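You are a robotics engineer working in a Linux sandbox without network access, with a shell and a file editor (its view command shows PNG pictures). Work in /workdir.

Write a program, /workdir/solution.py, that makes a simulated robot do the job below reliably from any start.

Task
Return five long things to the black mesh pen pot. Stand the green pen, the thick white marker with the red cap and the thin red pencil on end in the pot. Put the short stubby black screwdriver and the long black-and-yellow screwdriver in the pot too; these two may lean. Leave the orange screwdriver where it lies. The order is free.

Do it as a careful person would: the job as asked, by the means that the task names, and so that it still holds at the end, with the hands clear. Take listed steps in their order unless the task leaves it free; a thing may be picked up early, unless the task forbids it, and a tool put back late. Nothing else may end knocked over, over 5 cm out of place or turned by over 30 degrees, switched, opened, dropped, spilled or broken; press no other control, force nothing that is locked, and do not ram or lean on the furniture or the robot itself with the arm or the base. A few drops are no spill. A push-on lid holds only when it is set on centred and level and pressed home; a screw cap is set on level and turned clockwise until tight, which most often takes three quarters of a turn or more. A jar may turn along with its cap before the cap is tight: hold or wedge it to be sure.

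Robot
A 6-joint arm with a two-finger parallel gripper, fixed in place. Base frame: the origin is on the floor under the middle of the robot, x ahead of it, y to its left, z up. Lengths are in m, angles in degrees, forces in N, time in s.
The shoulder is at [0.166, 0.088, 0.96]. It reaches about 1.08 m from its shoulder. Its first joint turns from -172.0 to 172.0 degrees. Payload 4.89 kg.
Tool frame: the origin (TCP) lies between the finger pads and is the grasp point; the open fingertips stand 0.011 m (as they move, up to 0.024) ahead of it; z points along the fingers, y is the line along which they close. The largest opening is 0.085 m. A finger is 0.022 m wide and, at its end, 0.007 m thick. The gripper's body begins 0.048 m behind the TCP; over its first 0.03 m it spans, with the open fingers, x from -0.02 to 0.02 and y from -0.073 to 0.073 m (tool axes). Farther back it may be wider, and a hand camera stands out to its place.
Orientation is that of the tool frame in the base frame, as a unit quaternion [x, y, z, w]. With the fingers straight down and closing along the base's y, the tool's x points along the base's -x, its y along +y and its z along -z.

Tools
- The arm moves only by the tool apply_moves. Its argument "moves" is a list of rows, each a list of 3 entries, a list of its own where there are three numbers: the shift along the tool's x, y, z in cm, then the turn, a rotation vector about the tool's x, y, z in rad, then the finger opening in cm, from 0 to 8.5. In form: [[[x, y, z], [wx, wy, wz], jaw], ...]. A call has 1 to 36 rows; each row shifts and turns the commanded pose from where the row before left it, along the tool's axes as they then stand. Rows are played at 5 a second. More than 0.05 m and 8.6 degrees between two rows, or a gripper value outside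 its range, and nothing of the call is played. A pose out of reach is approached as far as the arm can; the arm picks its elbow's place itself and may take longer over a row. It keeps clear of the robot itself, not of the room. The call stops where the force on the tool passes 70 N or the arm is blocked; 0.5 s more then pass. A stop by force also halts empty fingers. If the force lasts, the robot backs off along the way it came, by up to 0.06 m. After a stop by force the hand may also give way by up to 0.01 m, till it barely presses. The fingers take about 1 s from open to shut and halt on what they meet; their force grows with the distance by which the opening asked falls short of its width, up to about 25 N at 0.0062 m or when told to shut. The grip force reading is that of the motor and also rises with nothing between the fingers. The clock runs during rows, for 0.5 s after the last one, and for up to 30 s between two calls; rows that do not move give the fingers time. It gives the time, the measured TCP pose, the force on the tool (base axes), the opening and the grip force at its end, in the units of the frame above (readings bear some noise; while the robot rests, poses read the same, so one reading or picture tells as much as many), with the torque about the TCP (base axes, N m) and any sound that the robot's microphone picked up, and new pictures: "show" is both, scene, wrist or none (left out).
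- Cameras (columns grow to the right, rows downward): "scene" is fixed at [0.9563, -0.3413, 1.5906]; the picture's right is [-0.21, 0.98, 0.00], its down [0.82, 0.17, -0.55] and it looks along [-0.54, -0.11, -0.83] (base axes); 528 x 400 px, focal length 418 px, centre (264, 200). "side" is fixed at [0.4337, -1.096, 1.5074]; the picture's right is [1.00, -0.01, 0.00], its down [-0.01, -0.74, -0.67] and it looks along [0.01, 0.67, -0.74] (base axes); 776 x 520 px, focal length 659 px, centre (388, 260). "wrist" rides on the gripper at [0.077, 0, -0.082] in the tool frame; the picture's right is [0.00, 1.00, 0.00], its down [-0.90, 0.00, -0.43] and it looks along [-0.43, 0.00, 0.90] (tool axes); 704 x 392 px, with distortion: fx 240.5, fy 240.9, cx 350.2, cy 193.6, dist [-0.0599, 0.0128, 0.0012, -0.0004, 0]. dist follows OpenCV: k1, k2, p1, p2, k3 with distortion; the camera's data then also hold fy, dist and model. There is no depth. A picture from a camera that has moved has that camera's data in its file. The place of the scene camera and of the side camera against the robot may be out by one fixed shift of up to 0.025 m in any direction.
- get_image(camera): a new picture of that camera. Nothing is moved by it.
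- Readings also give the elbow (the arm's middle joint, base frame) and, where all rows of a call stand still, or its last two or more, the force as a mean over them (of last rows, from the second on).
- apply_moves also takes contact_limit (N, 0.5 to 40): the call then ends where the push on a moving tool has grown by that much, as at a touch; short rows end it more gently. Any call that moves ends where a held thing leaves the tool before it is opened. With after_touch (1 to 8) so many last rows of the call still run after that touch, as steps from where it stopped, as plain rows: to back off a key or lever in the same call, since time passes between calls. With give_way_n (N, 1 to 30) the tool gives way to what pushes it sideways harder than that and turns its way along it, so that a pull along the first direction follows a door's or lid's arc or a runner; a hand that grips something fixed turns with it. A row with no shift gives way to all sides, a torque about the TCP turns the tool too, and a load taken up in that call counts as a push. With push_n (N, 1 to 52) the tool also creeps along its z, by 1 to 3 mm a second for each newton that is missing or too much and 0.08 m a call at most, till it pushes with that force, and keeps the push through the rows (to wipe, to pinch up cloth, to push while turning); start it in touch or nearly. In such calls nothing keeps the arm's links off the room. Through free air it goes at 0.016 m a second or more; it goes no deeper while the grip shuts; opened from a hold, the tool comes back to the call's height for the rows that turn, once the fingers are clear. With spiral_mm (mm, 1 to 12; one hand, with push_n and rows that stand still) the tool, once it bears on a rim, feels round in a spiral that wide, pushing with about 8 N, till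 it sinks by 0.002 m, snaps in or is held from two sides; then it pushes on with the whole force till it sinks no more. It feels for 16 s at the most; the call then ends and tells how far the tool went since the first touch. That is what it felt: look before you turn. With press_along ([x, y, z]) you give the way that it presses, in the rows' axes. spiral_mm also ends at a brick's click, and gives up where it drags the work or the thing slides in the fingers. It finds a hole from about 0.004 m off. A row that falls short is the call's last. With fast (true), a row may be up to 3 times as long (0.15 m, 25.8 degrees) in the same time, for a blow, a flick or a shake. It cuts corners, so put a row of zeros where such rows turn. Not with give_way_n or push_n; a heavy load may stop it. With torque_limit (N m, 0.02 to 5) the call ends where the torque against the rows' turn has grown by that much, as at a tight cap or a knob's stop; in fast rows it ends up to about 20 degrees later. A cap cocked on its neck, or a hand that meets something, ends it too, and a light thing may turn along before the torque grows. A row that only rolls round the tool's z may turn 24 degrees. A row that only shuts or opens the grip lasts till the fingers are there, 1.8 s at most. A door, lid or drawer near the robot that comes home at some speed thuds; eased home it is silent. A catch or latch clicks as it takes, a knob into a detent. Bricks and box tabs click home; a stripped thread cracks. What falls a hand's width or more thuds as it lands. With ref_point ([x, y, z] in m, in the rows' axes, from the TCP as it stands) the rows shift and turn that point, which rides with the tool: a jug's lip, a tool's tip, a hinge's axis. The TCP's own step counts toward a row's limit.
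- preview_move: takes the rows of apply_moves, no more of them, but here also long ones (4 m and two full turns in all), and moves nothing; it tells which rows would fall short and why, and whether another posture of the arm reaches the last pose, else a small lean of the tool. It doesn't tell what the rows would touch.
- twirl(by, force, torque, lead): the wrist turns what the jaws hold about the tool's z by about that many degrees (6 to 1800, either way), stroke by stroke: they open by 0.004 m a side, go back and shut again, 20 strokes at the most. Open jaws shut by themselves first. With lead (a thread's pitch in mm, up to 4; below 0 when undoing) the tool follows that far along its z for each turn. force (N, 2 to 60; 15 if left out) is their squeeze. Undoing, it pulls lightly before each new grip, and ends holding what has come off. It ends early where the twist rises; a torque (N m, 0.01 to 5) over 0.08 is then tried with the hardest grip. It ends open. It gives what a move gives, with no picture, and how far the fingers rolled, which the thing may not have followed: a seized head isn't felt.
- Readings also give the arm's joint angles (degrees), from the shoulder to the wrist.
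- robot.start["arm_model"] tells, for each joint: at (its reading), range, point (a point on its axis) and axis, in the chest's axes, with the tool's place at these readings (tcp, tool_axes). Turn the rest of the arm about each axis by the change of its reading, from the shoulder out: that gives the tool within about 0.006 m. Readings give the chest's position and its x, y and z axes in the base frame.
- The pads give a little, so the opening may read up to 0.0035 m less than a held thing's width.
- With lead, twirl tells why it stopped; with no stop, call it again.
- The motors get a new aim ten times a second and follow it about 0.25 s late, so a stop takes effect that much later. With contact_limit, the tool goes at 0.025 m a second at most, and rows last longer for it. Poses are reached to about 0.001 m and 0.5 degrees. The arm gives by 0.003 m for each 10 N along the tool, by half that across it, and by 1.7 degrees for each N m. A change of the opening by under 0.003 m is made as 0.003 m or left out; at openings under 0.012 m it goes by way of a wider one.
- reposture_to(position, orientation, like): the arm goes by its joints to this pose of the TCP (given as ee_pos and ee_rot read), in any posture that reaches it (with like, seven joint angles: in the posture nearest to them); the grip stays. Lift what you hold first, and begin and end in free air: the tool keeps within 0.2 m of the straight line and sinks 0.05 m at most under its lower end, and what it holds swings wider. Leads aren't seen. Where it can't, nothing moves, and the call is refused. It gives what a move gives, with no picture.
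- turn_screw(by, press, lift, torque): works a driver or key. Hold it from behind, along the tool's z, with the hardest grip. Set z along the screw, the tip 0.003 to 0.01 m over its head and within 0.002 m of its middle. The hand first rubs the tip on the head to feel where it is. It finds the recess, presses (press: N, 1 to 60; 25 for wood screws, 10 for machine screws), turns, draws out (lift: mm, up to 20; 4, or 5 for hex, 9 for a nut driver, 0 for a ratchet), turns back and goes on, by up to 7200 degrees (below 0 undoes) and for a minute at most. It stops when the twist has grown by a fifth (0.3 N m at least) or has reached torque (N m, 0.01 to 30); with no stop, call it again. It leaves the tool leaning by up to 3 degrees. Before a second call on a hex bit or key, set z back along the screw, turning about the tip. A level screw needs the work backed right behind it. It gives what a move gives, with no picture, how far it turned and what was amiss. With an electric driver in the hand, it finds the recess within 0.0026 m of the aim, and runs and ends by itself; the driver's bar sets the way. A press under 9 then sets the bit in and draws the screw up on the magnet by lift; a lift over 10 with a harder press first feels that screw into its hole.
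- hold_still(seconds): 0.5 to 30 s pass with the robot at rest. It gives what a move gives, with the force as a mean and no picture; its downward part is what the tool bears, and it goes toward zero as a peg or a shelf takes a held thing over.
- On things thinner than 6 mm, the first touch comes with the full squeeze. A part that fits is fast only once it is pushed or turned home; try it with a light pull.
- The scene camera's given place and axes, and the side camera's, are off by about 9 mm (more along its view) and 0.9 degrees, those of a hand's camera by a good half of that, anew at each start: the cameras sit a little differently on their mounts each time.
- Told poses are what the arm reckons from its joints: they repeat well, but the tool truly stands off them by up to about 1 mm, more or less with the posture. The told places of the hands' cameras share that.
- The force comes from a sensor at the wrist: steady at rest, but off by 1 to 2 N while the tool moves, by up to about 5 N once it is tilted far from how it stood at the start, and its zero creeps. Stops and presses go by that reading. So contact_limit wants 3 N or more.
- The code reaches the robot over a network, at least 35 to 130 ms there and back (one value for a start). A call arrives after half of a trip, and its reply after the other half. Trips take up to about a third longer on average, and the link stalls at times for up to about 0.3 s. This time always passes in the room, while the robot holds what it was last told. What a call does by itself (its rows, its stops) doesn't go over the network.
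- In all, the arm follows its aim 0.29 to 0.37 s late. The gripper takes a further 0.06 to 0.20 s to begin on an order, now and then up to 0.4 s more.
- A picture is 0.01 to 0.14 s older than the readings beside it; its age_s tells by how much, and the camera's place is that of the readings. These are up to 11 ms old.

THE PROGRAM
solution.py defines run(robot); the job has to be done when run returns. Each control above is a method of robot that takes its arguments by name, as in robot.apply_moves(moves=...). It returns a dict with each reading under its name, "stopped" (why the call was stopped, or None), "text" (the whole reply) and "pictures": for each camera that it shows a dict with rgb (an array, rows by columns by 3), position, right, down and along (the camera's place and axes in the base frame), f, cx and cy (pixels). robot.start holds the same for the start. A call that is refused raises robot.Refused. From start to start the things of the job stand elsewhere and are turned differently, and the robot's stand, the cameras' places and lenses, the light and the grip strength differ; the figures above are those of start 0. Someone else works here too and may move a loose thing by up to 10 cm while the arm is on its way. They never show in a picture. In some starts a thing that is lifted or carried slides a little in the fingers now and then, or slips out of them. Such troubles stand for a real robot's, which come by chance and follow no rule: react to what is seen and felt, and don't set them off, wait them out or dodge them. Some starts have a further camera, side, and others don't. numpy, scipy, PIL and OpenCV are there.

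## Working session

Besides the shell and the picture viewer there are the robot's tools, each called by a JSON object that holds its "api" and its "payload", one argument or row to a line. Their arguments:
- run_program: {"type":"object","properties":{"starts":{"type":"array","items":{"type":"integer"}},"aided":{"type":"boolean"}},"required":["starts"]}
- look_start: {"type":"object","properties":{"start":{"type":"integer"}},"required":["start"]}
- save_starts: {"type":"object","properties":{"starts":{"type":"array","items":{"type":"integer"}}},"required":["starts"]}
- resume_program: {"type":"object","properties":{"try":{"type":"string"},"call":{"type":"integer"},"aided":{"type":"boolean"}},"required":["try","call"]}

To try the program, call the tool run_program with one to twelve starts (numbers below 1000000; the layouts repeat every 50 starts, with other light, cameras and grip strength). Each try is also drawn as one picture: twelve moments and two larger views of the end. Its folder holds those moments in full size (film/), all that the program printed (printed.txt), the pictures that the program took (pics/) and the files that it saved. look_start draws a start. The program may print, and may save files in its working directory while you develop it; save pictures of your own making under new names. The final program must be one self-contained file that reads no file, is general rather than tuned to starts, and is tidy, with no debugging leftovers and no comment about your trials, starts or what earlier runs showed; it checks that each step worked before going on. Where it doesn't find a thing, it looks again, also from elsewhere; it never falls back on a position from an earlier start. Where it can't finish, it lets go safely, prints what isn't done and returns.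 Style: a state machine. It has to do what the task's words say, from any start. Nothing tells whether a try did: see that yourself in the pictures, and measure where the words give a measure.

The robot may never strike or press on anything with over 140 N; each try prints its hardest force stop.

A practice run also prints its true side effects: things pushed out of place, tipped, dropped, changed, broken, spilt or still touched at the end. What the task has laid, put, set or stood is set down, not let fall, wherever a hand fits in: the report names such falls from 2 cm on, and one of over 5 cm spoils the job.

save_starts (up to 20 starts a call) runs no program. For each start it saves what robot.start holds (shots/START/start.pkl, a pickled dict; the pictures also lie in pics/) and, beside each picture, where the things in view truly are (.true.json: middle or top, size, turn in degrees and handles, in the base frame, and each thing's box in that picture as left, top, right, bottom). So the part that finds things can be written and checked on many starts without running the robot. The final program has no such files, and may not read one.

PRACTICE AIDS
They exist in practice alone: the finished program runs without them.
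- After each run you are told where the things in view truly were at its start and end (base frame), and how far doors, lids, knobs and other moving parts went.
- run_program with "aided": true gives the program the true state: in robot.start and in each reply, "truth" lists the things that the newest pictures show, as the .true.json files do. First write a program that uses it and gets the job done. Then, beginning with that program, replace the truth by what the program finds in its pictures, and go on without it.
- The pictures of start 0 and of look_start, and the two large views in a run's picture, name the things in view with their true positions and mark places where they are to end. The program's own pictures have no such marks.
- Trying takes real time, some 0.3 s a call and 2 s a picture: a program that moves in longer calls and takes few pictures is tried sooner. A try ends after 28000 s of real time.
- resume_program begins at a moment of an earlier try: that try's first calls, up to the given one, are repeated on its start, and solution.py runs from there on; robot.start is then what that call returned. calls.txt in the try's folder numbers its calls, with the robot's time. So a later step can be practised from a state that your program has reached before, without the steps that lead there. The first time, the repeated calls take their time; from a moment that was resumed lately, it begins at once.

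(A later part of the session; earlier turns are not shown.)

```bash
cd /workdir && cat src/c_view2.py src/c_view3.py
```

```text
# ---------------------------------------------------------------- finding the long things

EDGE_SCALE = np.array([0.2, 0.15, 0.12, 0.1], np.float32)


class Probes:
    """Where to test a picture for a thing.

    Pairs of points lie either side of its outline and of the borders of its bands. A plain edge counts by how much
    sharper it is than what lies just outside it, and any colour but its own counts against the thing.
    Points are given along the axis, towards the camera and sideways.
    """

    def __init__(self, kind, crosswise=1.0):
        rows = []  # point, step along, step sideways, room inside, bulge, map, signed, weight
        crest = []  # point, and the share of each map that may show there

        def colour_at(place):
            return next((colour for low, high, colour in kind.bands if low <= place / MM <= high), None)

        def pair(point, step, room, colour, weight, bulge=0.0):
            rows.append((*point, *step, room, bulge, colour or LIGHT, colour is not None, weight))

        for place in np.arange(-kind.half + 3 * MM, kind.half - MM, 4 * MM):
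            r, colour = float(kind.radius(place)), colour_at(place)
            if abs(kind.radius(place + MM) - kind.radius(place - MM)) < 2 * MM:
                for side in (-1, 1):
                    pair((place, 0, side * r), (0, side), r, colour, 0.25 if kind.bands and colour is None else 1)
            if colour != LIGHT and colour == colour_at(place - 3 * MM) == colour_at(place + 3 * MM):
                crest.append((place, r, 0, *(3.0 * (index == colour) for index in range(WARM + 1))))
        for low, high, colour in kind.bands:
            for place, way in ((low * MM, -1), (high * MM, 1)):
                r = float(kind.radius(place - way * 0.5 * MM))
                for angle in (-0.6, 0, 0.6) if kind.half - abs(place) > 2 * MM else ():
                    pair((place, r * math.cos(angle), r * math.sin(angle)), (way, 0), (high - low) * MM / 2, colour,
                         1.5 * crosswise)
        for way in (-1, 1):
            end = way * kind.half
            r = float(kind.radius(end))
            for angle in (-0.8, -0.3, 0.3, 0.8) if r > 3 * MM else (0,):
                pair((end, 0, r * math.sin(angle)), (way, 0), 4 * MM, colour_at(end - way * 2 * MM), crosswise,
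                     -way * r * math.cos(angle))
        table = np.array(rows, float)
        self.at, self.room, self.bulge = table[:, :3], table[:, 5], np.outer(table[:, 6], [0, 1, 0])
        self.way = np.column_stack([table[:, 3], np.zeros(len(table)), table[:, 4]])
        self.map, self.signed, self.weight = table[:, 7].astype(int), table[:, 8] > 0, table[:, 9]
        self.crest, self.allowed = np.split(np.array(crest), [3], axis=1)

    def score(self, views, centres, axes, reach):
        """For many poses at once: from about 0 on a bare bench to about 1 on the thing itself."""
        count, scale = len(self.at), EDGE_SCALE[self.map]
        index = np.arange(count)
        total = seen = stain = 0
        for view in views:
            step = reach * max(float(view.pixel_size(centres[0])), MM)
            at = self.at + np.sign(axes[0] @ (view.camera.p - centres[0])) * self.bulge
            values, clear = view.sample_round(centres, axes, np.vstack(
                [at - self.way * np.minimum(step, self.room)[:, None], at + self.way * step, at + 3 * self.way * step,
                 self.crest]))
            inside, outside, beyond = (values[:, index + part * count, self.map] for part in range(3))
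            change = soft(inside - outside, scale)
            broadside = np.linalg.norm(np.cross(axes, unit(view.camera.p - centres)), axis=1, keepdims=True)
            both = clear[:, :count] * clear[:, count:2 * count] * np.minimum(2 * broadside, 1) ** 2
            sharpness = 1.5 * (abs(change) - abs(soft(outside - beyond, scale)))
            total = total + both * np.where(self.signed, change, sharpness)
            seen = seen + both
            crest = values[:, 3 * count:]
            foreign = np.maximum(crest[..., TINT] - (crest * self.allowed).sum(axis=2), 0)
            stain = stain + (clear[:, 3 * count:] * soft(foreign, 0.15)).mean(axis=1) / len(views)
        return (total / np.maximum(seen, 1)) @ self.weight / self.weight.sum() - 0.6 * stain


class PlainLikeness:
    """Tells the stubby screwdriver, which has no colour, from a bench as dark as itself.

    Its handle has to show as a rounded body of a warmer grey with a sharp outline, and its shaft as a thin ridge
    that, unlike a cord, doesn't run on.
    """

    def __init__(self, kind):
        self.outline = Probes(kind, 2)
        s, w = (a.ravel() * MM for a in np.meshgrid(np.arange(-61, 18, 3), np.arange(-24, 25, 3)))
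        handle = (s > -kind.half - 2 * MM) & (kind.radius(s) > np.maximum(abs(w), 5 * MM))
        keep = handle | (s < 0) | (abs(w) > 4 * MM)
        self.patch = np.column_stack([s, np.zeros_like(s), w])[keep]
        self.trend = np.linalg.qr(self.patch + [0, 1, 0])[0]
        self.on_handle = handle[keep]
        self.silhouette = unit(self.flat(1.0 * self.on_handle))
        self.line = np.r_[-72:-52:4, -40:0:4, 9:45:3, 54:71:4][:, None] * [MM, 0, 0]
        self.on_shaft = (self.line[:, 0] > 0) & (self.line[:, 0] < kind.half)
        places = np.arange(-42, 2, 4) * MM
        self.flanks = [np.column_stack([places, 0 * places, side * (kind.radius(places) - 1.5 * MM)])
                       for side in (-1, 0, 1)]

    def flat(self, values):
        return values - values @ self.trend @ self.trend.T

    def score(self, views, centres, axes, reach):
        total = seen = 0
        for view in views:
            pixel = float(view.pixel_size(centres[0]))
            beside = np.array([0, 0, 2.5 * MM + reach * pixel])
            parts = [self.line - beside, self.line, self.line + beside, *self.flanks, self.patch]
            values, clear = view.sample_round(centres, axes, np.vstack(parts))
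            cuts = np.cumsum([len(part) for part in parts])[:-1]
            left, line, right, near, crest, far, patch = np.split(values, cuts, axis=1)
            ridge = soft(np.maximum(abs(2 * line - left - right) - abs(left - right), 0)[..., LIGHT], 0.3)
            grey = clear[:, cuts[-1]:] * (patch[..., TINT] < 0.15)
            usual = (grey * patch[..., WARM]).sum(axis=1, keepdims=True) / (grey.sum(axis=1, keepdims=True) + 1e-3)
            warmth = self.flat(grey * (patch[..., WARM] - usual))
            glow = warmth.std(axis=1)
            cues = [warmth @ self.silhouette / np.hypot(glow, 0.008) / math.sqrt(len(self.patch)), glow,
                    soft((crest - (near + far) / 2)[..., LIGHT], 0.2).mean(axis=1),
                    ridge[:, self.on_shaft].mean(axis=1), ridge[:, ~self.on_shaft].mean(axis=1),
                    (patch[:, self.on_handle, TINT] > 0.05).mean(axis=1),
                    self.outline.score([view], centres, axes, reach)]
            broadside = 1.05 - (axes @ unit(view.camera.p - centres[0])) ** 2
            weight = clear[:, :cuts[-1]].mean(axis=1) ** 6 * broadside ** 2 * MM / pixel
            total, seen = total + weight * np.array(cues), seen + weight
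        warm, glow, rounded, shaft, cord, tint, sharp = total / (seen + 0.03)
        return (0.23 * (warm + rounded + shaft) + 0.35 * sharp
                - 0.5 * cord - 3 * np.maximum(glow - 0.06, 0) - 1.5 * np.maximum(tint - 0.03, 0))


PROBES = {kind: Probes(kind) for kind in KINDS}
ON_BENCH = {**PROBES, STUBBY: PlainLikeness(STUBBY)}


def fit_rod(rod, views, judge, pivot, shifts, turns, pull=0.0):
    """The pose near this one that fits the pictures best.

    The rod may shift along the given vectors, and turn about its pivot by the given rotation vectors; their
    lengths are the doubts. pull is what it costs to stray that far.
    """
    def poses(offsets):
        axes = unit(rod.axis + np.cross(offsets[:, len(shifts):] @ turns, rod.axis))
        return rod.at(pivot) + offsets[:, :len(shifts)] @ shifts - pivot * axes, axes

    def score(offsets, reach):
        return judge.score(views, *poses(offsets), reach) - pull * (offsets ** 2).sum(axis=1)

    centres, axes = poses(climb(score, len(shifts) + len(turns))[None])
    return Rod(rod.kind, centres[0], axes[0], float(judge.score(views, centres, axes, FINE)[0]))


def fit_lying(rod, views):
    views = best_views(views, rod.spheres()[:, :3], 4)
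    if not views:
        return Rod(rod.kind, rod.centre, rod.axis)
    along, across = heading(bearing(rod.axis) + np.array([0, math.pi / 2]))
    return fit_rod(rod, views, ON_BENCH[rod.kind], 0, [8 * MM * along, 4 * MM * across], [5 * DEG * UP])


def fit_potted(rod, views, pot):
    """How a thing stands in the pot; it may have rolled round the rim or slipped at its foot."""
    kind, up = rod.kind, np.sign(rod.axis[2])
    random = np.random.default_rng(0)
    play = POT_BORE - kind.radius(-up * (kind.half - 8 * MM))
    feet, at_rim = (np.minimum(spread * np.sqrt(random.random((7000, 1))), 1) * heading(random.random(7000) * math.tau)
                    for spread in (1.1, 2))
    feet, at_rim = play * feet, (POT_BORE - kind.radius(up * (POT_HEIGHT - kind.half))) * at_rim
    axes = unit(at_rim + (POT_HEIGHT - POT_FLOOR) * UP - feet)
    axes[:200] = UP
    centres = pot + feet + POT_FLOOR * UP + kind.half * axes
    scores = PROBES[kind].score(views, centres, up * axes, 3)
    guesses = [rod] + [Rod(kind, centres[i], up * axes[i]) for i in np.argsort(-scores)[:3]]
    shifts, turns = np.diag([3 * MM, 3 * MM, MM]), 3 * DEG * np.eye(2, 3)
    fits = [fit_rod(guess, views, PROBES[kind], 0, shifts, turns, 0.005) for guess in guesses]
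    return max(fits, key=lambda fit: fit.score - min(4 * fit.apart(rod), 0.03 if kind.bands else 0.15))


def fit_held(rod, view):
    """How a held thing sits in the fingers: as it was taken, unless it plainly shows to have slid or turned."""
    held, closing = rod.moved(view.tool), view.tool.R[:, 1]
    across = np.cross(closing, held.axis)
    firm, loose = (fit_rod(held, [view], PROBES[rod.kind], -rod.centre @ rod.axis,
                           MM * np.array([along * held.axis, sag * across, 1.5 * closing]),
                           DEG * np.array([swivel * closing, across]), pull).seen_from(view.tool)
                   for along, sag, swivel, pull in ((3, 1, 1.5, 0.01), (5, 5, 10, 0.003)))
    return loose if loose.score > firm.score + 0.18 else Rod(rod.kind, rod.centre, rod.axis, firm.score)


def guesses_by_colour(kind, views, bench):
    """Poses that put one of the thing's coloured bands on a patch of that colour."""
    height = bench + kind.rest * MM
    bands = [band for band in kind.bands if band[2] != LIGHT and band[1] - band[0] > 10]
    places = [(low + high) * MM / 2 for low, high, _ in bands] + [(bands[0][0] + bands[-1][1]) * MM / 2]
    guesses = []
    for view in views:
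        patches = ((view.maps[..., bands[0][2]] > 0.13) & (view.clear > 0)).astype(np.uint8)
        count, labels, stats, _ = cv2.connectedComponentsWithStats(cv2.dilate(patches, np.ones((3, 3), np.uint8)))
        for label in range(1, count):
            if stats[label, cv2.CC_STAT_AREA] < 30:
                continue
            points = view.on_level(view.rays(np.argwhere((labels == label) & (patches > 0))[:, ::-1]), height)
            middle = points.mean(axis=0)
            if len(points) < 8 or np.linalg.norm(middle - view.camera.p) > 3 * (view.camera.p[2] - height):
                continue
            sizes, ways = np.linalg.eigh(np.cov(points[:, :2].T))
            if (2.5 * MM) ** 2 < sizes[1] < (0.6 * kind.half) ** 2 and sizes[0] < (14 * MM) ** 2:
                angles = bearing(ways[:, 1]) + np.arange(0, 180, 180 if sizes[1] > 9 * sizes[0] else 6) * DEG
                guesses += [best_turn(kind, [view], [middle], places, angles + flip) for flip in (0, math.pi)]
    return guesses


def guesses_by_warmth(kind, views, bench, around, radius):
    """Poses that put the thing's handle on a patch of warmer grey than its surroundings."""
    cell = 3 * MM
    grid = level_grid(around - radius, around + radius, bench + kind.rest * MM, cell)
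    total = weights = 0
    for view in views:
        maps, clear = view.sample(grid)
        clear = cv2.erode(clear, np.ones((3, 3))) * (maps[..., TINT] < 0.12)
        usual, share = (cv2.GaussianBlur(layer, (0, 0), 25 * MM / cell) for layer in (maps[..., WARM] * clear, clear))
        weight = clear * unit(view.camera.p - grid)[..., 2] ** 4
        total, weights = total + weight * soft(maps[..., WARM] - usual / (share + 1e-3), 0.03), weights + weight
    warmth = cv2.GaussianBlur(total / (weights + 0.2), (0, 0), 8 * MM / cell)
    nudges = level_grid((-12 * MM,) * 2, (13 * MM,) * 2, 0, 6 * MM).reshape(-1, 3)
    spots = [(grid[at], best_views(views, grid[at][None], 2)) for at in peaks(warmth, int(50 * radius), 9)]
    return [best_turn(kind, near, spot + nudges, [kind.balance * MM], np.arange(0, 360, 10) * DEG)
            for spot, near in spots if near]


def best_turn(kind, views, spots, places, angles):
    """The best of the lying poses that have one of these places of the thing over one of these spots."""
    centres = np.array([spot - place * heading(angles) for spot in spots for place in places]).reshape(-1, 3)
    axes = np.tile(kind.lying_axis(angles), (len(spots) * len(places), 1))
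    scores = ON_BENCH[kind].score(views, centres, axes, 3)
    best = int(np.argmax(scores))
    return Rod(kind, centres[best], axes[best], float(scores[best]))


def find_lying(kind, views, bench, around, radius):
    """The likeliest poses of a thing on the bench within this radius, best first."""
    if not views:
        return []
    if kind.bands:
        guesses = guesses_by_colour(kind, views, bench)
    else:
        guesses = guesses_by_warmth(kind, views, bench, around, radius)
    chosen = []
    for guess in sorted(guesses, key=lambda rod: -rod.score):
        if np.linalg.norm((guess.centre - around)[:2]) < radius and all(guess.apart(rod) > 0.015 for rod in chosen):
            chosen.append(guess)
    return sorted((fit_lying(guess, views) for guess in chosen[:8]), key=lambda rod: -rod.score)


# ---------------------------------------------------------------- finding the pot

POT_RINGS = (0.0988, 0.0115)  # heights of the glints on its rim and on the band round its foot
RING_RADIUS = 0.0395
RING_ANGLES = np.arange(0, 360, 7.5) * DEG
RING_NORMALS = np.tile(heading(RING_ANGLES), (2, 1))
RING_POINTS = RING_RADIUS * RING_NORMALS + np.repeat(POT_RINGS, len(RING_ANGLES))[:, None] * UP


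def pot_score(views, places, reach):
    """For many places at once: how plainly the pictures show the pot's two wire rings there."""
    out, rings = RING_NORMALS, RING_POINTS
    weight = np.repeat([1.0, 0.7], len(RING_ANGLES))
    total = seen = 0
    for view in views:
        sight = unit(view.camera.p - places[0] - rings)
        across = unit(np.cross(np.cross(UP, out), sight))
        step = max(1.4 * reach * float(view.pixel_size(places[0] + POT_HEIGHT * UP)), 2.5 * MM)
        values, clear = view.sample(places[:, None] + np.vstack([rings - step * across, rings, rings + step * across]))
        before, on, after = np.split(values[..., LIGHT], 3, axis=1)
        clear = np.min(np.split(clear, 3, axis=1), axis=0)
        total, seen = total + clear * soft(on - (before + after) / 2, 0.25), seen + clear
    return (total / np.maximum(seen, 1)) @ weight / np.maximum((seen > 0) @ weight, 0.5 * weight.sum())


def fit_pot(place, views):
    """The place near this one that fits the pictures best, and its score."""
    views = best_views(views, place + RING_POINTS, 4)
    if not views:
        return place, 0.0
    shifts = 5 * MM * np.eye(2, 3)
    best = place + climb(lambda offsets, reach: pot_score(views, place + offsets @ shifts, reach), 2) @ shifts
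    return best, float(pot_score(views, best[None], FINE)[0])


class EdgeMap:
    """How sharp an edge of each direction the pictures show at each cell of a level plane."""
    CELL = 2 * MM
    WAYS = 12

    def __init__(self, views, around, radius, height):
        self.grid = level_grid(around - radius, around + radius, height, self.CELL)
        total = np.zeros((self.WAYS,) + self.grid.shape[:2], np.float32)
        self.seen = np.zeros(self.grid.shape[:2], np.float32)
        for view in views:
            maps, clear = view.sample(self.grid)
            weight = (cv2.erode(clear, np.ones((3, 3))) * unit(view.camera.p - self.grid)[..., 2] ** 4)
            weight = weight.astype(np.float32)
            dx, dy = (cv2.Sobel(maps[..., LIGHT].copy(), -1, *order) / 4 for order in ((1, 0), (0, 1)))
            for way in range(self.WAYS):
                c, s = heading(way * math.pi / self.WAYS)[:2].tolist()
                total[way] += weight * (soft(abs(c * dx + s * dy), 0.16) - soft(abs(c * dy - s * dx), 0.16))
            self.seen += weight
        self.edges = np.array([cv2.GaussianBlur(layer, (0, 0), 0.7) for layer in total / (self.seen + 0.3)])

    def ring(self, radius):
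        """Mean edge strength along a circle round every cell."""
        cells = np.round(radius * heading(RING_ANGLES)[:, :2] / self.CELL).astype(int)
        ways = np.round(RING_ANGLES / math.pi * self.WAYS).astype(int) % self.WAYS
        pad = int(cells.max())
        edges = np.pad(self.edges, ((0, 0), (pad, pad), (pad, pad)))
        rows, columns = self.seen.shape
        return sum(edges[way, y:y + rows, x:x + columns] for (x, y), way in zip(cells + pad, ways)) / len(ways)


def find_pot(views, bench, around, radius):
    """The place within this radius at which the pictures best show the pot's rings, and its score."""
    maps = [EdgeMap(views, around, radius + POT_RADIUS, bench + height) for height in POT_RINGS]
    scores = sum(edges.ring(size) for edges in maps for size in (POT_BORE - MM, POT_RADIUS + MM))
    guesses = [maps[0].grid[cell] - POT_RINGS[0] * UP for cell in peaks(scores, 3 + int(10 * radius), 6)]
    return max((fit_pot(guess, views) for guess in guesses), key=lambda fit: fit[1])


# ---------------------------------------------------------------- calibration

def bench_matches(views, bench, search):
    """Pairs of rays, from two views each, that look at the same bit of the bench's mottled top."""
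    cell, half = 1.25 * MM, 18
    spots = np.array([view.on_level(np.array([[0, -0.3, 1]]), bench)[0] for view in views])
    grid = level_grid(spots.min(axis=0) - 0.25, spots.max(axis=0) + 0.25, bench, cell)
    margin = half + int(search / cell)
    plans = []
    for view in views:
        maps, clear = view.sample(grid)
        light = maps[..., LIGHT].copy()
        clear *= unit(view.camera.p - grid)[..., 2] > 0.62
        plans.append((soft(cv2.GaussianBlur(light, (0, 0), 1.3) - cv2.GaussianBlur(light, (0, 0), 7), 0.15),
                      cv2.erode(clear, np.ones((2 * half + 9,) * 2), borderValue=0)))
    matches = []
    for (i, (a, clear_a)), (j, (b, clear_b)) in itertools.combinations(enumerate(plans), 2):
        pairs = []
        for row, column in np.argwhere((clear_a * clear_b)[margin:-margin:half, margin:-margin:half]) * half + margin:
            fit = cv2.matchTemplate(b[row - margin:row + margin + 1, column - margin:column + margin + 1],
                                    a[row - half:row + half + 1, column - half:column + half + 1], cv2.TM_CCOEFF_NORMED)
            _, top, _, (x, y) = cv2.minMaxLoc(fit)
            if top < 0.65 or not (0 < x < fit.shape[1] - 1 and 0 < y < fit.shape[0] - 1):
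                continue
            slope = np.array([fit[y, x + 1] - fit[y, x - 1], fit[y + 1, x] - fit[y - 1, x]]) / 2
            skew = (fit[y + 1, x + 1] + fit[y - 1, x - 1] - fit[y + 1, x - 1] - fit[y - 1, x + 1]) / 4
            bend = np.array([[fit[y, x + 1] + fit[y, x - 1] - 2 * top, skew],
                             [skew, fit[y + 1, x] + fit[y - 1, x] - 2 * top]])
            if np.linalg.eigvalsh(bend)[1] < -0.015:
                shift = np.array([x, y]) - (margin - half) - np.linalg.solve(bend, slope)
                pairs.append([grid[row, column], grid[row, column] + np.append(shift * cell, 0)])
        if pairs:
            pairs = np.array(pairs)
            matches.append((i, j, views[i].rays(views[i].project(pairs[:, 0])),
                            views[j].rays(views[j].project(pairs[:, 1]))))
    return matches


def calibrate(views, bench):
    """The hand camera's mounting error and the bench's height that make the views agree."""
    guess = np.append(np.zeros(6), bench)
    doubt = np.array([6 * MM] * 3 + [0.7 * DEG] * 3 + [0.03])

    def misfit(x, matches):
        for view in views:
            view.mount(x[:6])
        gaps = [views[i].on_level(a, x[6]) - views[j].on_level(b, x[6]) for i, j, a, b in matches]
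        return np.concatenate([gap[:, :2].ravel() / MM for gap in gaps] + [(x - guess) / doubt])

    x = guess
    for search, scales in ((0.025, (4, 1.5)), (0.006, (1, 0.5))):
        misfit(x, [])
        matches = bench_matches(views, x[6], search)
        for scale in scales:
            x = least_squares(misfit, x, args=(matches,), loss="cauchy", f_scale=scale, x_scale=doubt).x
    misfit(x, [])
    return x[:6], float(x[6])
```

```bash
cd /workdir && cat src/d_arm.py src/e_room.py
```

```text
# ---------------------------------------------------------------- the arm

class Kinematics:
    """Closed-form model of the six-joint arm, elbow up and wrist unflipped."""

    def __init__(self, start):
        model = start["arm_model"]
        chest = np.array(start["chest position"])
        point = np.array(model["point"]) + chest
        axis = np.array(model["axis"])
        side = axis[1]

        def across(v, direction):
            return np.linalg.norm(v - direction * (v @ direction))

        self.base = point[0]
        self.shoulder_offset = (point[1] - point[0]) @ side
        self.wrist_offset = (point[5] - point[0]) @ side
        self.upper_arm = across(point[3] - point[1], side)
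        self.forearm = across(point[4] - point[3], side)
        self.wrist = across(point[6] - point[5], axis[6])
        self.hand = (np.array(model["tcp"]) + chest - point[5]) @ axis[6]
        self.limits = np.delete(np.array(model["range"]), 2, axis=0) * DEG

    def joints(self, pose):
        """Joint angles for a pose, or None if it is out of reach or near a limit."""
        z = pose.R[:, 2]
        centre = pose.p - self.hand * z - self.base
        radius = math.hypot(centre[0], centre[1])
        if radius < self.wrist_offset + 0.1:
            return None
        q1 = bearing(centre) - math.asin(self.wrist_offset / radius)
        out, side = heading(q1), heading(q1 + math.pi / 2)
        link = unit(np.cross(z, side))
        target = centre - self.wrist * link
        r, h = target @ out, target[2]
        bend = (r * r + h * h - self.upper_arm ** 2 - self.forearm ** 2) / (2 * self.upper_arm * self.forearm)
        if abs(bend) > 0.985 or abs(z @ side) > 0.94:
            return None
        q3 = math.acos(bend)
        q2 = math.atan2(r, h) - math.atan2(self.forearm * math.sin(q3), self.upper_arm + self.forearm * bend)
        q = np.array([q1, q2, q3, q2 + q3 - math.atan2(-link[2], link @ out), math.acos(z @ side),
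                      math.atan2(link @ pose.R[:, 1], -link @ pose.R[:, 0])])
        inside = np.all(q > self.limits[:, 0] + DEG) and np.all(q < self.limits[:, 1] - DEG)
        return q if inside else None

    def forward(self, q):
        """The tool's pose, and the arm's links as rows of (x, y, z, radius)."""
        out, side = heading(q[0]), heading(q[0] + math.pi / 2)
        elbow = self.base + self.upper_arm * (math.sin(q[1]) * out + math.cos(q[1]) * UP)
        wrist = elbow + self.forearm * (math.sin(q[1] + q[2]) * out + math.cos(q[1] + q[2]) * UP)
        pitch = q[1] + q[2] - q[3]
        link = math.cos(pitch) * out - math.sin(pitch) * UP
        z = math.cos(q[4]) * side + math.sin(q[4]) * np.cross(side, link)
        x = -math.cos(q[5]) * link - math.sin(q[5]) * np.cross(z, link)
        knuckle = wrist + self.wrist_offset * side
        centre = knuckle + self.wrist * link
        balls = [elbow + self.shoulder_offset * side, *np.linspace(elbow, wrist, 9)[:-1],
                 wrist - 0.02 * side, wrist + 0.06 * side, knuckle - 0.02 * link, knuckle + 0.05 * link,
                 centre - 0.02 * z, centre + 0.03 * z, centre + 0.07 * z]
        radii = [0.065] * 3 + [0.05] * 6 + [0.058] * 5 + [0.048] * 2
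        return Pose(centre + self.hand * z, axes_from(z, x)), np.column_stack([balls, radii])


class Trouble(Exception):
    """A step didn't go as planned."""


class FellShort(Trouble):
    """The arm didn't get to where it was sent, though nothing stopped it."""


class Arm:
    """Plays paths of tool poses on the robot and keeps its latest readings."""

    def __init__(self, robot):
        self.robot = robot
        self.kin = Kinematics(robot.start)
        self.opening = WIDE_OPEN
        self.held = None  # what is in the fingers, in the tool frame
        self.read(robot.start)

    def read(self, reply):
        self.pose = Pose(np.array(reply["ee_pos"]), Rotation.from_quat(reply["ee_rot"]).as_matrix())
        self.gap = reply["finger_gap"]
        self.q = np.delete(np.array(reply["joint angles"]), 2) * DEG

    def load(self):
        """Spheres of the hand and of what it holds, in the tool frame."""
        if self.held is None:
            return hand_spheres(self.opening)
        return np.vstack([hand_spheres(self.gap), self.held.spheres()])

    def follow(self, path, touch=None):
        """One row for each pose of the path. With touch, in N, it ends at a push that hard and returns True."""
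        options = {"contact_limit": touch} if touch else {}
        for first in range(0, len(path), 36):
            rows, last = [], self.pose
            for pose in path[first:first + 36]:
                rows.append([(last.local(pose.p) * 100).tolist(), turn_between(last.R, pose.R).tolist(),
                             self.opening * 100])
                last = pose
            reply = self.robot.apply_moves(moves=rows, **options)
            self.read(reply)
            if touch and "as much as was asked" in (reply["stopped"] or ""):
                return True
            if reply["stopped"]:
                raise Trouble(reply["stopped"])
            if self.held is not None and self.gap < 2 * MM:
                raise Trouble("the fingers are empty")
            distance, angle = self.pose.apart(last)
            if distance > 0.012 or angle > 5 * DEG:
                raise FellShort("the arm fell short of where it was sent")
        return False

    def straight(self, goal, step=0.025, touch=None):
        distance, angle = self.pose.apart(goal)
        count = max(1, math.ceil(distance / step), math.ceil(angle / (200 * step * DEG)))
        return self.follow([self.pose.towards(goal, (i + 1) / count) for i in range(count)], touch)

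    def set_opening(self, opening):
        self.opening = min(opening, WIDE_OPEN)
        self.read(self.robot.apply_moves(moves=[[[0, 0, 0], [0, 0, 0], self.opening * 100]]))


# ---------------------------------------------------------------- the room

CLUTTER_HEIGHT = 0.04  # what else lies about near the job is no taller
JOB_RADIUS = 0.55  # nothing of the job is farther from its centre
RAISED = 0.11
STRAY = 0.1  # someone else may have moved a thing this far
STAND_MIDDLE, STAND_HALF, STAND_DROP = np.array([0.025, 0.0]), np.array([0.155, 0.18]), 0.163
MAST, MAST_RADIUS = np.array([-0.088, -0.13]), 0.055  # the robot's own mast, with the berth that the arm gives it


def place_spheres(spheres, pose):
    return np.column_stack([pose.apply(spheres[:, :3]), spheres[:, 3]])


def gap_between(a, b):
    """Least distance between two sets of spheres."""
    return float((np.linalg.norm(a[:, None, :3] - b[None, :, :3], axis=2) - a[:, None, 3] - b[None, :, 3]).min())


class Room:
    """What is known to stand where, and how clear of it a pose keeps."""

    def __init__(self, kin):
        self.kin = kin
        self.bench = BENCH_HEIGHT
        self.centre = None  # of the part of the bench where the job is
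        self.pot = None  # middle of its underside
        self.pot_found = False  # at the latest look for it
        self.lying = {}
        self.potted = {}
        self.first_seen = {}
        self.last_seen = {}
        self.lookalikes = {kind: [] for kind in KINDS}  # poses at which a thing seemed to be, but couldn't be taken

    def note_lying(self, rod):
        self.lying[rod.kind] = self.last_seen[rod.kind] = rod
        self.first_seen.setdefault(rod.kind, rod)

    def doubt(self, kind):
        """Have a thing looked for anew, with less trust in what it was taken to be."""
        self.lookalikes[kind].append(self.lying.pop(kind))

    def doubts(self, rod):
        return sum(rod.apart(wrong) < 0.03 for wrong in self.lookalikes[rod.kind])

    def note_lost(self, rod):
        """A thing has left the fingers here. Over the pot, it is taken to have fallen in; returns whether it is."""
        kind = rod.kind
        if math.dist(rod.centre[:2], self.pot[:2]) < 2 * POT_RADIUS and rod.centre[2] > self.bench + CLUTTER_HEIGHT:
            self.potted[kind] = Rod(kind, self.pot + kind.half * UP, math.copysign(1, rod.axis[2]) * UP)
        else:
            self.last_seen[kind] = kind.lying(rod.centre, bearing(rod.axis), self.bench)
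        return kind in self.potted

    def note_pot(self, place):
        for rod in self.potted.values():
            rod.centre = rod.centre + place - self.pot
        self.pot = place

    def pot_gap(self, spheres, hollow=False):
        if self.pot is None:
            return 1.0
        local = spheres[:, :3] - self.pot
        radius = np.hypot(local[:, 0], local[:, 1])
        sideways = np.maximum(radius - POT_RADIUS, POT_BORE - radius if hollow else 0)
        return float((np.hypot(np.maximum(sideways, 0), np.maximum(local[:, 2] - POT_HEIGHT, 0)) - spheres[:, 3]).min())

    def things_gap(self, spheres, skip=None):
        rods = [rod for kind, rod in {**self.last_seen, **self.potted}.items() if kind is not skip]
        return min([gap_between(spheres, rod.spheres()) for rod in rods], default=1.0)

    def stand_gap(self, spheres):
        beside = np.linalg.norm(np.maximum(abs(spheres[:, :2] - STAND_MIDDLE) - STAND_HALF, 0), axis=1)
        plate = np.hypot(beside, np.maximum(spheres[:, 2] - (self.kin.base[2] - STAND_DROP), 0))
        local = spheres[:, :3] - self.kin.base
        column = np.hypot(np.hypot(local[:, 0], local[:, 1]), np.maximum(local[:, 2], 0)) - 0.08
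        return float((np.minimum(plate, column) - spheres[:, 3]).min())

    def clears_mast(self, q):
        links = self.kin.forward(q)[1]
        return (np.linalg.norm(links[:, :2] - MAST, axis=1) - links[:, 3]).min() > MAST_RADIUS

    def arm_fits(self, pose):
        q = self.kin.joints(pose)
        if q is None:
            return False
        links = self.kin.forward(q)[1]
        return bool((links[:, 2] - links[:, 3]).min() > self.bench + CLUTTER_HEIGHT and self.stand_gap(links) > 0.025
                    and self.clears_mast(q) and min(self.pot_gap(links), self.things_gap(links)) > 0.015)

    def hand_gap(self, pose, opening, skip=None, hollow=False):
        hand = place_spheres(hand_spheres(opening), pose)
        return min(self.pot_gap(hand, hollow), self.things_gap(hand, skip))

    def pot_top(self):
        return max([self.bench + POT_HEIGHT] + [rod.spheres()[:, 2].max() for rod in self.potted.values()])

    def headroom(self, spheres):
        """How far these spheres are above where anything could be in their way."""
        near = True if self.pot is None else (np.linalg.norm(spheres[:, :2] - self.pot[:2], axis=1) - spheres[:, 3]
                                              < POT_RADIUS + STRAY)
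        floor = np.where(near, self.pot_top() + 0.02, self.bench + CLUTTER_HEIGHT + 0.02)
        return float((spheres[:, 2] - spheres[:, 3] - floor).min())

    def above(self, pose, load, least=RAISED):
        """The pose straight above this one from which the hand can swing away."""
        return pose.shifted(max(least, -self.headroom(place_spheres(load, pose))) * UP)

    def postures_between(self, start, goal):
        """The wrist turns evenly, while the tool keeps as near to the straight line as it can."""
        even = np.linspace(start, goal, int(abs(goal - start).max() / (3 * DEG)) + 2)
        poses = [self.kin.forward(q)[0] for q in even]
        direct = np.linspace(poses[0].p, poses[-1].p, len(even))
        for share in (1, 0.5):
            line = [self.kin.joints(pose.shifted(share * (p - pose.p))) for pose, p in zip(poses, direct)]
            if all(q is not None and self.clears_mast(q) for q in line) and abs(np.diff(line, axis=0)).max() < 9 * DEG:
                return np.array(line)
        return even

    def swing(self, start, goal, load):
        """A path between two postures, arched over whatever is in the way.

        load holds the spheres of the hand and of what it carries. The path comes in rows of a playable size.
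        """
        line = self.postures_between(start, goal)
        count = len(line)
        by_shoulder = np.clip(line[:, 1:2] / (30 * DEG), 0, 1)  # an upright upper arm leaves it to the elbow
        rise = by_shoulder * [0, -1, 0, -1, 0, 0] + (1 - by_shoulder) * [0, 0, -1, -1, 0, 0]
        need = np.zeros(count)
        for i, q in enumerate(line):
            for need[i] in np.arange(0, 40, 1.0) * DEG:
                pose, links = self.kin.forward(q + need[i] * rise[i])
                spheres = np.vstack([links, place_spheres(load, pose)])
                if self.headroom(spheres) >= 0 and self.stand_gap(spheres) > 0.02:
                    break
        steps = abs(np.arange(count)[:, None] - np.arange(count))
        arch = np.maximum((need - 0.7 * DEG * steps).max(axis=1), 0)
        corners = np.vstack([start, line + arch[:, None] * rise, goal])
        path, last = [], self.kin.forward(start)[0]
        for a, b in zip(corners, corners[1:]):
            for q in np.linspace(a, b, int(abs(b - a).max() / (0.4 * DEG)) + 2)[1:]:
                pose = self.kin.forward(q)[0]
                distance, angle = last.apart(pose)
                if distance > 0.03 or angle > 6.5 * DEG:
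                    path.append(pose)
                    last = pose
        return path + [self.kin.forward(goal)[0]]
```

```bash
cd /workdir && cat src/f_plan.py; cat dev/trace.py
```

```text
# ---------------------------------------------------------------- planning

HOVER = 0.04  # the last look at a lying thing is taken this far above its grip
TIP_CLEARANCE = 1.2 * MM
FINGER_ROOM = 0.018  # the fingers open this much wider than what they take
NUDGE = 0.04  # how far a thing that can't be taken is pushed at a time
RIM_BERTH = 5 * MM  # so that a clip doesn't catch on the rim


@dataclass
class Grip:
    """A way to take a lying thing. The fingers slope towards one of its ends, and the camera looks over it."""
    kind: Kind
    end: int
    place: float
    slant: float
    potting: bool  # that end can go into the pot; else the thing can only be moved

    @property
    def width(self):
        return 2 * float(self.kind.radius(self.place + np.array([-12, 0, 12]) * MM).max())

    @property
    def opening(self):
        return self.width + FINGER_ROOM

    def pose(self, rod, bench):
        along, c, s = heading(bearing(self.end * rod.axis)), math.cos(self.slant), math.sin(self.slant)
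        R = axes_from(c * along - s * UP, s * along + c * UP)
        tips = np.append(rod.at(self.place)[:2], bench + TIP_CLEARANCE + FINGER_HALF_WIDTH * c)
        return Pose(tips - fingertip_reach(self.width) * R[:, 2], R)

    def like(self, other):
        return (self.kind, self.end, self.place) == (other.kind, other.end, other.place)

    def fits(self, room, rod, margin=5 * MM):
        """Whether the arm gets down to this grip and up again without meeting anything."""
        pose = self.pose(rod, room.bench)
        top = room.above(pose, np.vstack([hand_spheres(self.opening), rod.seen_from(pose).spheres()]))
        return (all(room.arm_fits(pose.towards(top, share)) for share in (0, 0.5, 1))
                and all(room.hand_gap(pose.towards(top, share), self.opening, self.kind) > margin
                        for share in np.linspace(0, 1, 12)))


def potting_grips(kind):
    return [Grip(kind, end, place * MM, slant * DEG, True) for slant in kind.slants for end, place in kind.grips]


def moving_grips(kind):
    places = [kind.balance * MM + share * kind.half for share in (0, 0.25, -0.25, 0.5, -0.5)]
    return [Grip(kind, end, place, slant * DEG, False) for place in places if abs(place) < kind.half - 0.015
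            for slant in (90, 75, 60, 45) for end in (1, -1)]


def pose_holding(held, place, point, axis, closing):
    """The tool's pose that puts this place of the held thing at a point, with its axis and the pads set so."""
    R = axes_from(axis, closing) @ axes_from(held.axis, np.array([0.0, 1.0, 0.0])).T
    return Pose(point - R @ held.at(place), R)


def plan_lift(room, pose, load, kind):
    """Where to lift a thing to: up, and in over the bench as far as the way is free."""
    inward = (room.pot - pose.p) * [1, 1, 0]
    for reach in np.linspace(np.clip(np.linalg.norm(inward) - 0.25, 0, 0.15), 0, 4):
        top = room.above(pose.shifted(reach * unit(inward)), load)
        path = [pose.towards(top, share) for share in np.linspace(0.1, 1, 10)]
        if all(room.arm_fits(step) and room.things_gap(place_spheres(load, step), kind) > 5 * MM for step in path):
            break
    return top


def plan_lay(room, rod, grip):
    """Where to lay a thing, carried in this grip, so that it can then be taken for the pot."""
    kind = rod.kind
    ends = np.array([-1, 1]) * kind.half
    corners = np.vstack([seen.at([-seen.kind.half, seen.kind.half]) for seen in room.first_seen.values()])
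    free = cv2.convexHull(corners[:, :2].astype(np.float32))  # the things came from bare bench
    options = []
    for spot in level_grid(rod.centre - 0.24, rod.centre + 0.25, 0, 0.03).reshape(-1, 3):
        for swivel in np.arange(-180, 180, 15) * DEG:
            laid = kind.lying(spot, bearing(rod.axis) + swivel, room.bench)
            outside = sum(max(0.02 - cv2.pointPolygonTest(free, end[:2].tolist(), True), 0) for end in laid.at(ends))
            options.append((np.linalg.norm(laid.centre - rod.centre) + 0.03 * abs(swivel) + 5 * outside, laid))
    options.sort(key=lambda option: option[0])
    best = [other for other in potting_grips(kind) if other.slant == kind.slants[0] * DEG]
    for _, laid in options[:2500]:
        if room.things_gap(laid.spheres(), kind) < 0.03 or room.pot_gap(laid.spheres()) < 0.05:
            continue
        askew = [kind.lying(laid.centre, bearing(laid.axis) + error * DEG, room.bench) for error in (-12, 12, 0)]
        if grip.fits(room, laid) and any(all(other.fits(room, lie) for lie in askew) for other in best):
            return laid
    return None


def nudges(rod):
    """Ways to push a lying thing: the spot to push on, the direction, and how it should then lie."""
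    kind, along = rod.kind, heading(bearing(rod.axis))
    for way in (1, -1):
        yield rod.at(-way * kind.half), way * along, Rod(kind, rod.centre + NUDGE * way * along, rod.axis)
        side = way * np.cross(UP, along)
        for end in (0, 1, -1):
            place = 0.7 * end * kind.half if end else kind.balance * MM
            after = Rod(kind, rod.centre + NUDGE * side / (1 + abs(end)),
                        unit(rod.axis + end * NUDGE / (1.4 * kind.half) * side))
            yield rod.at(place) - kind.radius(place) * side, side, after


def plan_nudge(room, rod):
    """The first and last pose of a stroke of the shut fingers that makes a thing easier to take; None if none does."""
    def gain(after):
        grips = min(sum(grip.fits(room, after) for grip in moving_grips(rod.kind)), 4)
        return math.dist(rod.centre, room.centre) - math.dist(after.centre, room.centre) + grips * NUDGE / 2

    def clear(pose, margin, skip=None):
        top = room.above(pose, hand_spheres(0))
        return room.arm_fits(pose) and room.arm_fits(top) and all(
            room.hand_gap(pose.towards(top, share), 0, skip) > margin for share in np.linspace(0, 1, 12))

    pushes = [(gain(after), spot, way) for spot, way, after in nudges(rod)
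              if room.pot_gap(after.spheres()) > min(room.pot_gap(rod.spheres()), 5 * MM) - MM]
    pushes = sorted((push for push in pushes if push[0] > NUDGE / 4), key=lambda push: -push[0])
    tilts = [(0, 0)] + list(itertools.product((20 * DEG, 40 * DEG), np.arange(8) * 45 * DEG))
    for margin, (_, spot, way), (tilt, towards), twist in itertools.product((4 * MM, MM), pushes, tilts, range(8)):
        R = axes_from(math.sin(tilt) * heading(towards) - math.cos(tilt) * UP, heading(bearing(way) + twist * 45 * DEG))
        tips = np.append(spot[:2], room.bench + 2 * TIP_CLEARANCE + FINGER_HALF_WIDTH * math.sin(tilt))
        first, middle, last = (Pose(tips + reach * way - fingertip_reach(0) * R[:, 2], R)
                               for reach in np.linspace(-0.022, NUDGE - 0.01, 3))
        if clear(first, margin) and clear(middle, margin, rod.kind) and clear(last, margin, rod.kind):
            return first, last
    return None


@dataclass
class Slot:
    """A way to stand the held thing in the pot: straight down, leaning out at the end unless its foot is broad."""
    radius: float
    angle: float
    hand: float  # the bearing along which the hand reaches in

    def pose(self, pot, held, end, height):
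        """The tool's pose with the thing's foot this far above the pot's bottom."""
        kind, out = held.kind, heading(self.angle)
        spare = POT_BORE - RIM_BERTH - self.radius - float(kind.radius(end * (kind.half - POT_HEIGHT + POT_FLOOR)))
        lean = 0 if kind.radius(end * kind.half) > 8 * MM else math.atan2(spare, POT_HEIGHT - POT_FLOOR)
        lean *= np.interp(height, [0, 0.04], [1, 0])
        girth = float(kind.radius(end * (kind.half - 0.01)))
        entry = min(self.radius, max(POT_BORE - girth - max(0.014, 1.2 * girth), 0))
        foot = pot + np.interp(height, [0.055, 0.09], [self.radius, entry]) * out + (POT_FLOOR + height) * UP
        return pose_holding(held, end * kind.half, foot, -end * (math.cos(lean) * UP + math.sin(lean) * out),
                            heading(self.hand + math.pi / 2))


def plan_slot(room, held, grip, gap, blocked):
    """The slot nearest to the thing's own that leaves room for it and for the hand. Slots in blocked have failed."""
    kind = held.kind
    ahead = bearing(room.pot - room.kin.base) - 8 * DEG
    best, lowest = None, math.inf
    for swivel, inward, hand in sorted(itertools.product(range(-180, 180, 15), (0, 6), (0, -20, 20, -40, 40, -60, 60)),
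                                       key=lambda option: abs(option[0]) + abs(option[2])):
        slot = Slot((kind.slot[0] - inward) * MM, ahead + (kind.slot[1] + swivel) * DEG, ahead + hand * DEG)
        cost = abs(swivel) / 20 + inward / 3 + abs(hand) / 30
        cost += sum(8 * max(0, 1 - np.linalg.norm(slot.radius * heading(slot.angle) - foot) / 0.02) for foot in blocked)
        if cost >= lowest:
            continue
        poses = [slot.pose(room.pot, held, grip.end, height) for height in (0, 0.02, 0.04, 0.055, 0.075, 0.095)]
        top = room.above(poses[2], np.vstack([hand_spheres(gap), held.spheres()]))
        back = backed_off(poses[0])
        if not all(room.arm_fits(pose) for pose in (poses[0], poses[2], top)):
            continue
        hand_room = [place_spheres(hand_spheres(gap + 0.008), pose)
                     for pose in poses + [poses[0].towards(back, 0.5), back]]
        rim_gap = min(room.pot_gap(spheres, True) for spheres in hand_room)
        hand_gap = min(room.things_gap(spheres, kind) for spheres in hand_room)
        rod_gap = min(room.things_gap(held.moved(pose).spheres(), kind) for pose in poses)
        cost += (2 * max(0, 4 * MM - rim_gap) + max(0, 5 * MM - hand_gap) + max(0, 4 * MM - rod_gap)) / MM
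        if cost < lowest and rim_gap > 0 and hand_gap > -5 * MM:
            best, lowest = slot, cost
    return best


def plan_regrip(room, rod, tried):
    """A grip on the top of a thing that stands in the pot, with the pose for it; None if there is no room.

    It shuns the poses that have been tried.
    """
    kind, end = rod.kind, -int(np.sign(rod.axis[2]))
    flat = kind.lying((0, 0), 0, 4 * MM)
    options = []
    for slant, inset, angle in itertools.product((45, 55, 65, 75), (26, 20, 14), range(0, 360, 15)):
        grip = Grip(kind, end, -end * (kind.half - inset * MM), slant * DEG, True)
        held = flat.seen_from(grip.pose(flat, 0))
        pose = pose_holding(held, 0, rod.centre, rod.axis, heading(angle * DEG))
        back = backed_off(pose)
        path = [pose, pose.towards(back, 0.5), *(back.shifted(rise * UP) for rise in (0, 0.02, 0.04, 0.07, RAISED))]
        drawn = drawn_along(pose, rod)
        top = room.above(drawn, np.vstack([hand_spheres(grip.width), held.spheres()]))
        if all(room.arm_fits(step) for step in (pose, back, path[-1], drawn, top)):
            gap = min(room.hand_gap(step, grip.opening, kind, True) for step in path)
            repeats = sum(distance < 0.02 and swivel < 30 * DEG for distance, swivel in map(pose.apart, tried))
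            options += [(min(gap / MM, 6) + inset / 5 - slant / 15 - 3 * repeats, grip, pose)] if gap > MM else []
    for _, grip, pose in sorted(options, key=lambda option: -option[0])[:12]:
        if plan_slot(room, rod.seen_from(pose), grip, grip.width, []):
            return grip, pose
    return None


def backed_off(pose):
    return pose.shifted(-0.045 * pose.R[:, 2])


def drawn_along(pose, rod):
    """The pose that has a potted thing drawn out along itself and a little off the rim."""
    return pose.shifted(POT_HEIGHT * (np.sign(rod.axis[2]) * rod.axis + 0.15 * UP))




# ---- development tracing (not part of the final program)
import pickle, time, traceback
TN={'stubby screwdriver':'stubby screwdriver','marker':'marker pen','pen':'pen','pencil':'pencil','long screwdriver':'flat screwdriver'}
SHORT={STUBBY:'stub',MARKER:'mark',PEN:'pen',PENCIL:'pncl',DRIVER:'drvr'}
class Spy:
    def __init__(s,robot): s.r=robot; s.T={t['name']:t for t in robot.start.get('truth',[])}; s.fresh=set(); s.t=0; s.n=0; s.log=[]; s.state=''
    def __getattr__(s,k): return getattr(s.r,k)
    def apply_moves(s,**k):
        s.n+=1; r=s.r.apply_moves(**k); s.t=r['time']
        if r['stopped'] and 'contact_limit' in k: s.touch(r)
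        if r.get('sound'): s.say('SOUND %s'%r['sound'])
        return r
    def get_image(s,**k):
        s.n+=1; r=s.r.get_image(**k); s.fresh={t['name'] for t in r.get('truth',[])}; s.T.update({t['name']:t for t in r.get('truth',[])}); s.pic=r['pictures'][k['camera']]; return r
    def say(s,x): LOGF.write('%4d %5.0f %-8s %s\n'%(s.n,s.t,s.state,x)); LOGF.flush()
def true_lean(t):
    L=t['size'][0]; h=t['foot_top_z'][1]-t['foot_top_z'][0]
    return max(abs(90-t['tilt']),math.acos(min(h/L,1))/DEG)
def run(robot):
    global LOGF
    LOGF=open('trace.txt','w'); spy=Spy(robot)
    if robot.start['time']>1:
        st=dict(robot.start); st['pictures']={c:robot.get_image(camera=c)['pictures'][c] for c in('scene','wrist')}; spy.start=st; print('resumed',sorted(robot.start))
    job=Job(spy); room=job.room; eyes=job.eyes; arm=job.arm
    def err(rod):
        t=spy.T.get(TN[rod.kind.name])
        if t is None or t['name'] not in spy.fresh: return ''
        e=(rod.centre-t['centre'])*1000; side=unit(np.cross(UP,rod.axis))
        return 'err %.0f %.0f %.0f yaw %.0f'%(e@rod.axis,e@side,e@np.cross(rod.axis,side),(bearing(rod.axis)/DEG-t['yaw']+180)%360-180)
    def touch(r):
        pose=Pose(np.array(r['ee_pos']),Rotation.from_quat(r['ee_rot']).as_matrix())
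        if spy.state=='insert': spy.say('  touch foot %s F %s'%(np.round((arm.held.moved(pose).at(job.grip.end*job.kind.half)-room.pot-POT_FLOOR*UP)*1000),r['contact_force']))
        elif spy.state=='take' and job.kind in room.lying: spy.say('  touch dz %.1f F %s'%((pose.p[2]-job.grip.pose(room.lying[job.kind],room.bench).p[2])*1000,r['contact_force']))
        else: spy.say('  touch z %.0f F %s'%((pose.p[2]-room.bench)*1000,r['contact_force']))
    spy.touch=touch; g0=globals(); g0['MAX_TROUBLES']=30
    def wrap_state(name):
        f=getattr(job,name)
        def g():
            spy.state=name
            try: n=f()
            except Exception as e:
                spy.say('TROUBLE %s %r gap %.1f at %s'%(job.kind and SHORT[job.kind],e,arm.gap*1000,arm.pose.p.round(3))); raise
            if name=='survey': spy.say('bench %.4f mount %s'%(room.bench,np.round(eyes.mount*1000,1)))
            if name=='approach' and n.__name__!='nudge': spy.say('%s end %d slant %.0f potting %d -> %s'%(SHORT[job.kind],job.grip.end,job.grip.slant/DEG,job.grip.potting,n.__name__))
            if name in('take','straighten','make_room'): spy.say('slant %.0f place %.0f '%(job.grip.slant/DEG,job.grip.place/MM)+'gap %.1f'%(arm.gap*1000))
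            if name=='carry': spy.say('held %.2f -> %s'%(arm.held.score,n.__name__))
            if name=='nudge': spy.say('NUDGED')
            if name=='carry' and n.__name__=='insert':
                ah=bearing(room.pot-arm.kin.base)-8*DEG; spy.say('slot r %.0f az %.0f hand %.0f -> %s'%(job.slot.radius*1000,(job.slot.angle-ah)/DEG,(job.slot.hand-ah)/DEG,n.__name__))
            if name=='insert': spy.say('-> %s'%n.__name__)
            if name=='verify':
                ah=bearing(room.pot-arm.kin.base)-8*DEG
                for k,r in room.potted.items():
                    t=spy.T.get(TN[k.name]); spy.say('  %s %.2f lean %.0f az %.0f %s %s'%(SHORT[k],r.score,r.lean()/DEG,((bearing(r.axis*np.sign(r.axis[2]))-ah)/DEG+180)%360-180,err(r),'true %.0f'%true_lean(t) if t else ''))
            return n
        g.__name__=name; setattr(job,name,g)
    for name in STATES: wrap_state(name)
    f_loc=eyes.locate
    def locate(kind,views,around,radius,*a):
        ok=f_loc(kind,views,around,radius,*a); r=room.lying.get(kind)
        spy.say('locate %s %s'%(SHORT[kind],'%.2f %s %s'%(r.score,r.centre[:2].round(3),err(r)) if ok else 'NO %s'%[round(x.score,2) for x in find_lying(kind,views,room.bench,around,radius)[:3]]))
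        t=spy.T.get(TN[kind.name])
        if CHEAT and kind is STUBBY and t and t['name'] in spy.fresh|{spy.state=='survey' and t['name']}:
            r=kind.lying(t['centre'],t['yaw']*DEG,room.bench)
            if np.linalg.norm((r.centre-around)[:2])<radius: room.note_lying(r); return True
        return ok
    eyes.locate=locate
    f_tr=eyes.track
    def track(rod,views):
        ok=f_tr(rod,views); r=room.lying.get(rod.kind); t=spy.T.get(TN[rod.kind.name])
        if CHEAT and rod.kind is STUBBY and t and t['name'] in spy.fresh: room.note_lying(STUBBY.lying(t['centre'],t['yaw']*DEG,room.bench)); return True
        return ok
    eyes.track=track
    g_=globals(); f_fit=g_['fit_pot']; last=[]
    def fit_pot2(*a): r=f_fit(*a); last.append(r); return r
    g_['fit_pot']=fit_pot2
    for nm in ('locate_pot','pot_strayed'):
        def h(*a,f=getattr(eyes,nm),nm=nm):
            last.clear(); ok=f(*a); p,sc=max(last or [(room.pot,0)],key=lambda r:r[1]); t=spy.T.get('pen pot')
            spy.say('%s %s %.2f %s'%(nm,'ok' if ok==(nm=='locate_pot') else 'NO',sc,'err %s'%np.round((p-t['centre'])[:2]*1000) if t else p[:2].round(3)))
            return ok
        setattr(eyes,nm,h)
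    if DROPS:
        rs=np.random.default_rng(int(robot.start['pictures']['wrist']['rgb'].sum())%1000); todo=[KINDS[i] for i in rs.choice(5,DROPS,replace=False)]; f_ps=eyes.pot_strayed
        def ps():
            r=f_ps()
            if job.kind in todo:
                todo.remove(job.kind); spy.say('TEST DROP %s'%SHORT[job.kind])
                robot.apply_moves(moves=[[[0,0,0],[0,0,0],arm.gap*100+1.5]]); arm.set_opening(0)
            return r
        eyes.pot_strayed=ps
    f_snap=eyes.snap
    def snap():
        before=arm.held; v=f_snap()
        spy.log.append(dict(n=spy.n,state=spy.state,kind=job.kind and job.kind.name,jpg=cv2.imencode('.png',spy.pic['rgb'][:,:,::-1])[1],pic={k:x for k,x in spy.pic.items() if k!='rgb'},p=arm.pose.p,R=arm.pose.R,gap=arm.gap,truth={k:spy.T[k] for k in spy.fresh},
            before=before and (before.centre,before.axis),held=arm.held and (arm.held.centre,arm.held.axis),pot=room.pot,potted={k.name:(r.centre,r.axis) for k,r in room.potted.items()},end=job.grip and job.grip.end))
        return v
    eyes.snap=snap
    try: job.run()
    except Exception: spy.say(traceback.format_exc()); raise
    finally:
        if SAVE: pickle.dump(dict(log=spy.log,mount=eyes.mount,bench=room.bench),open('log.pkl','wb'))
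SAVE=True
CHEAT=False
DROPS=0
STATES=[n for n in 'survey choose search_pot search search_in_pot approach take lay put_back carry insert release verify recover straighten make_room nudge'.split() if hasattr(Job,n)]
```

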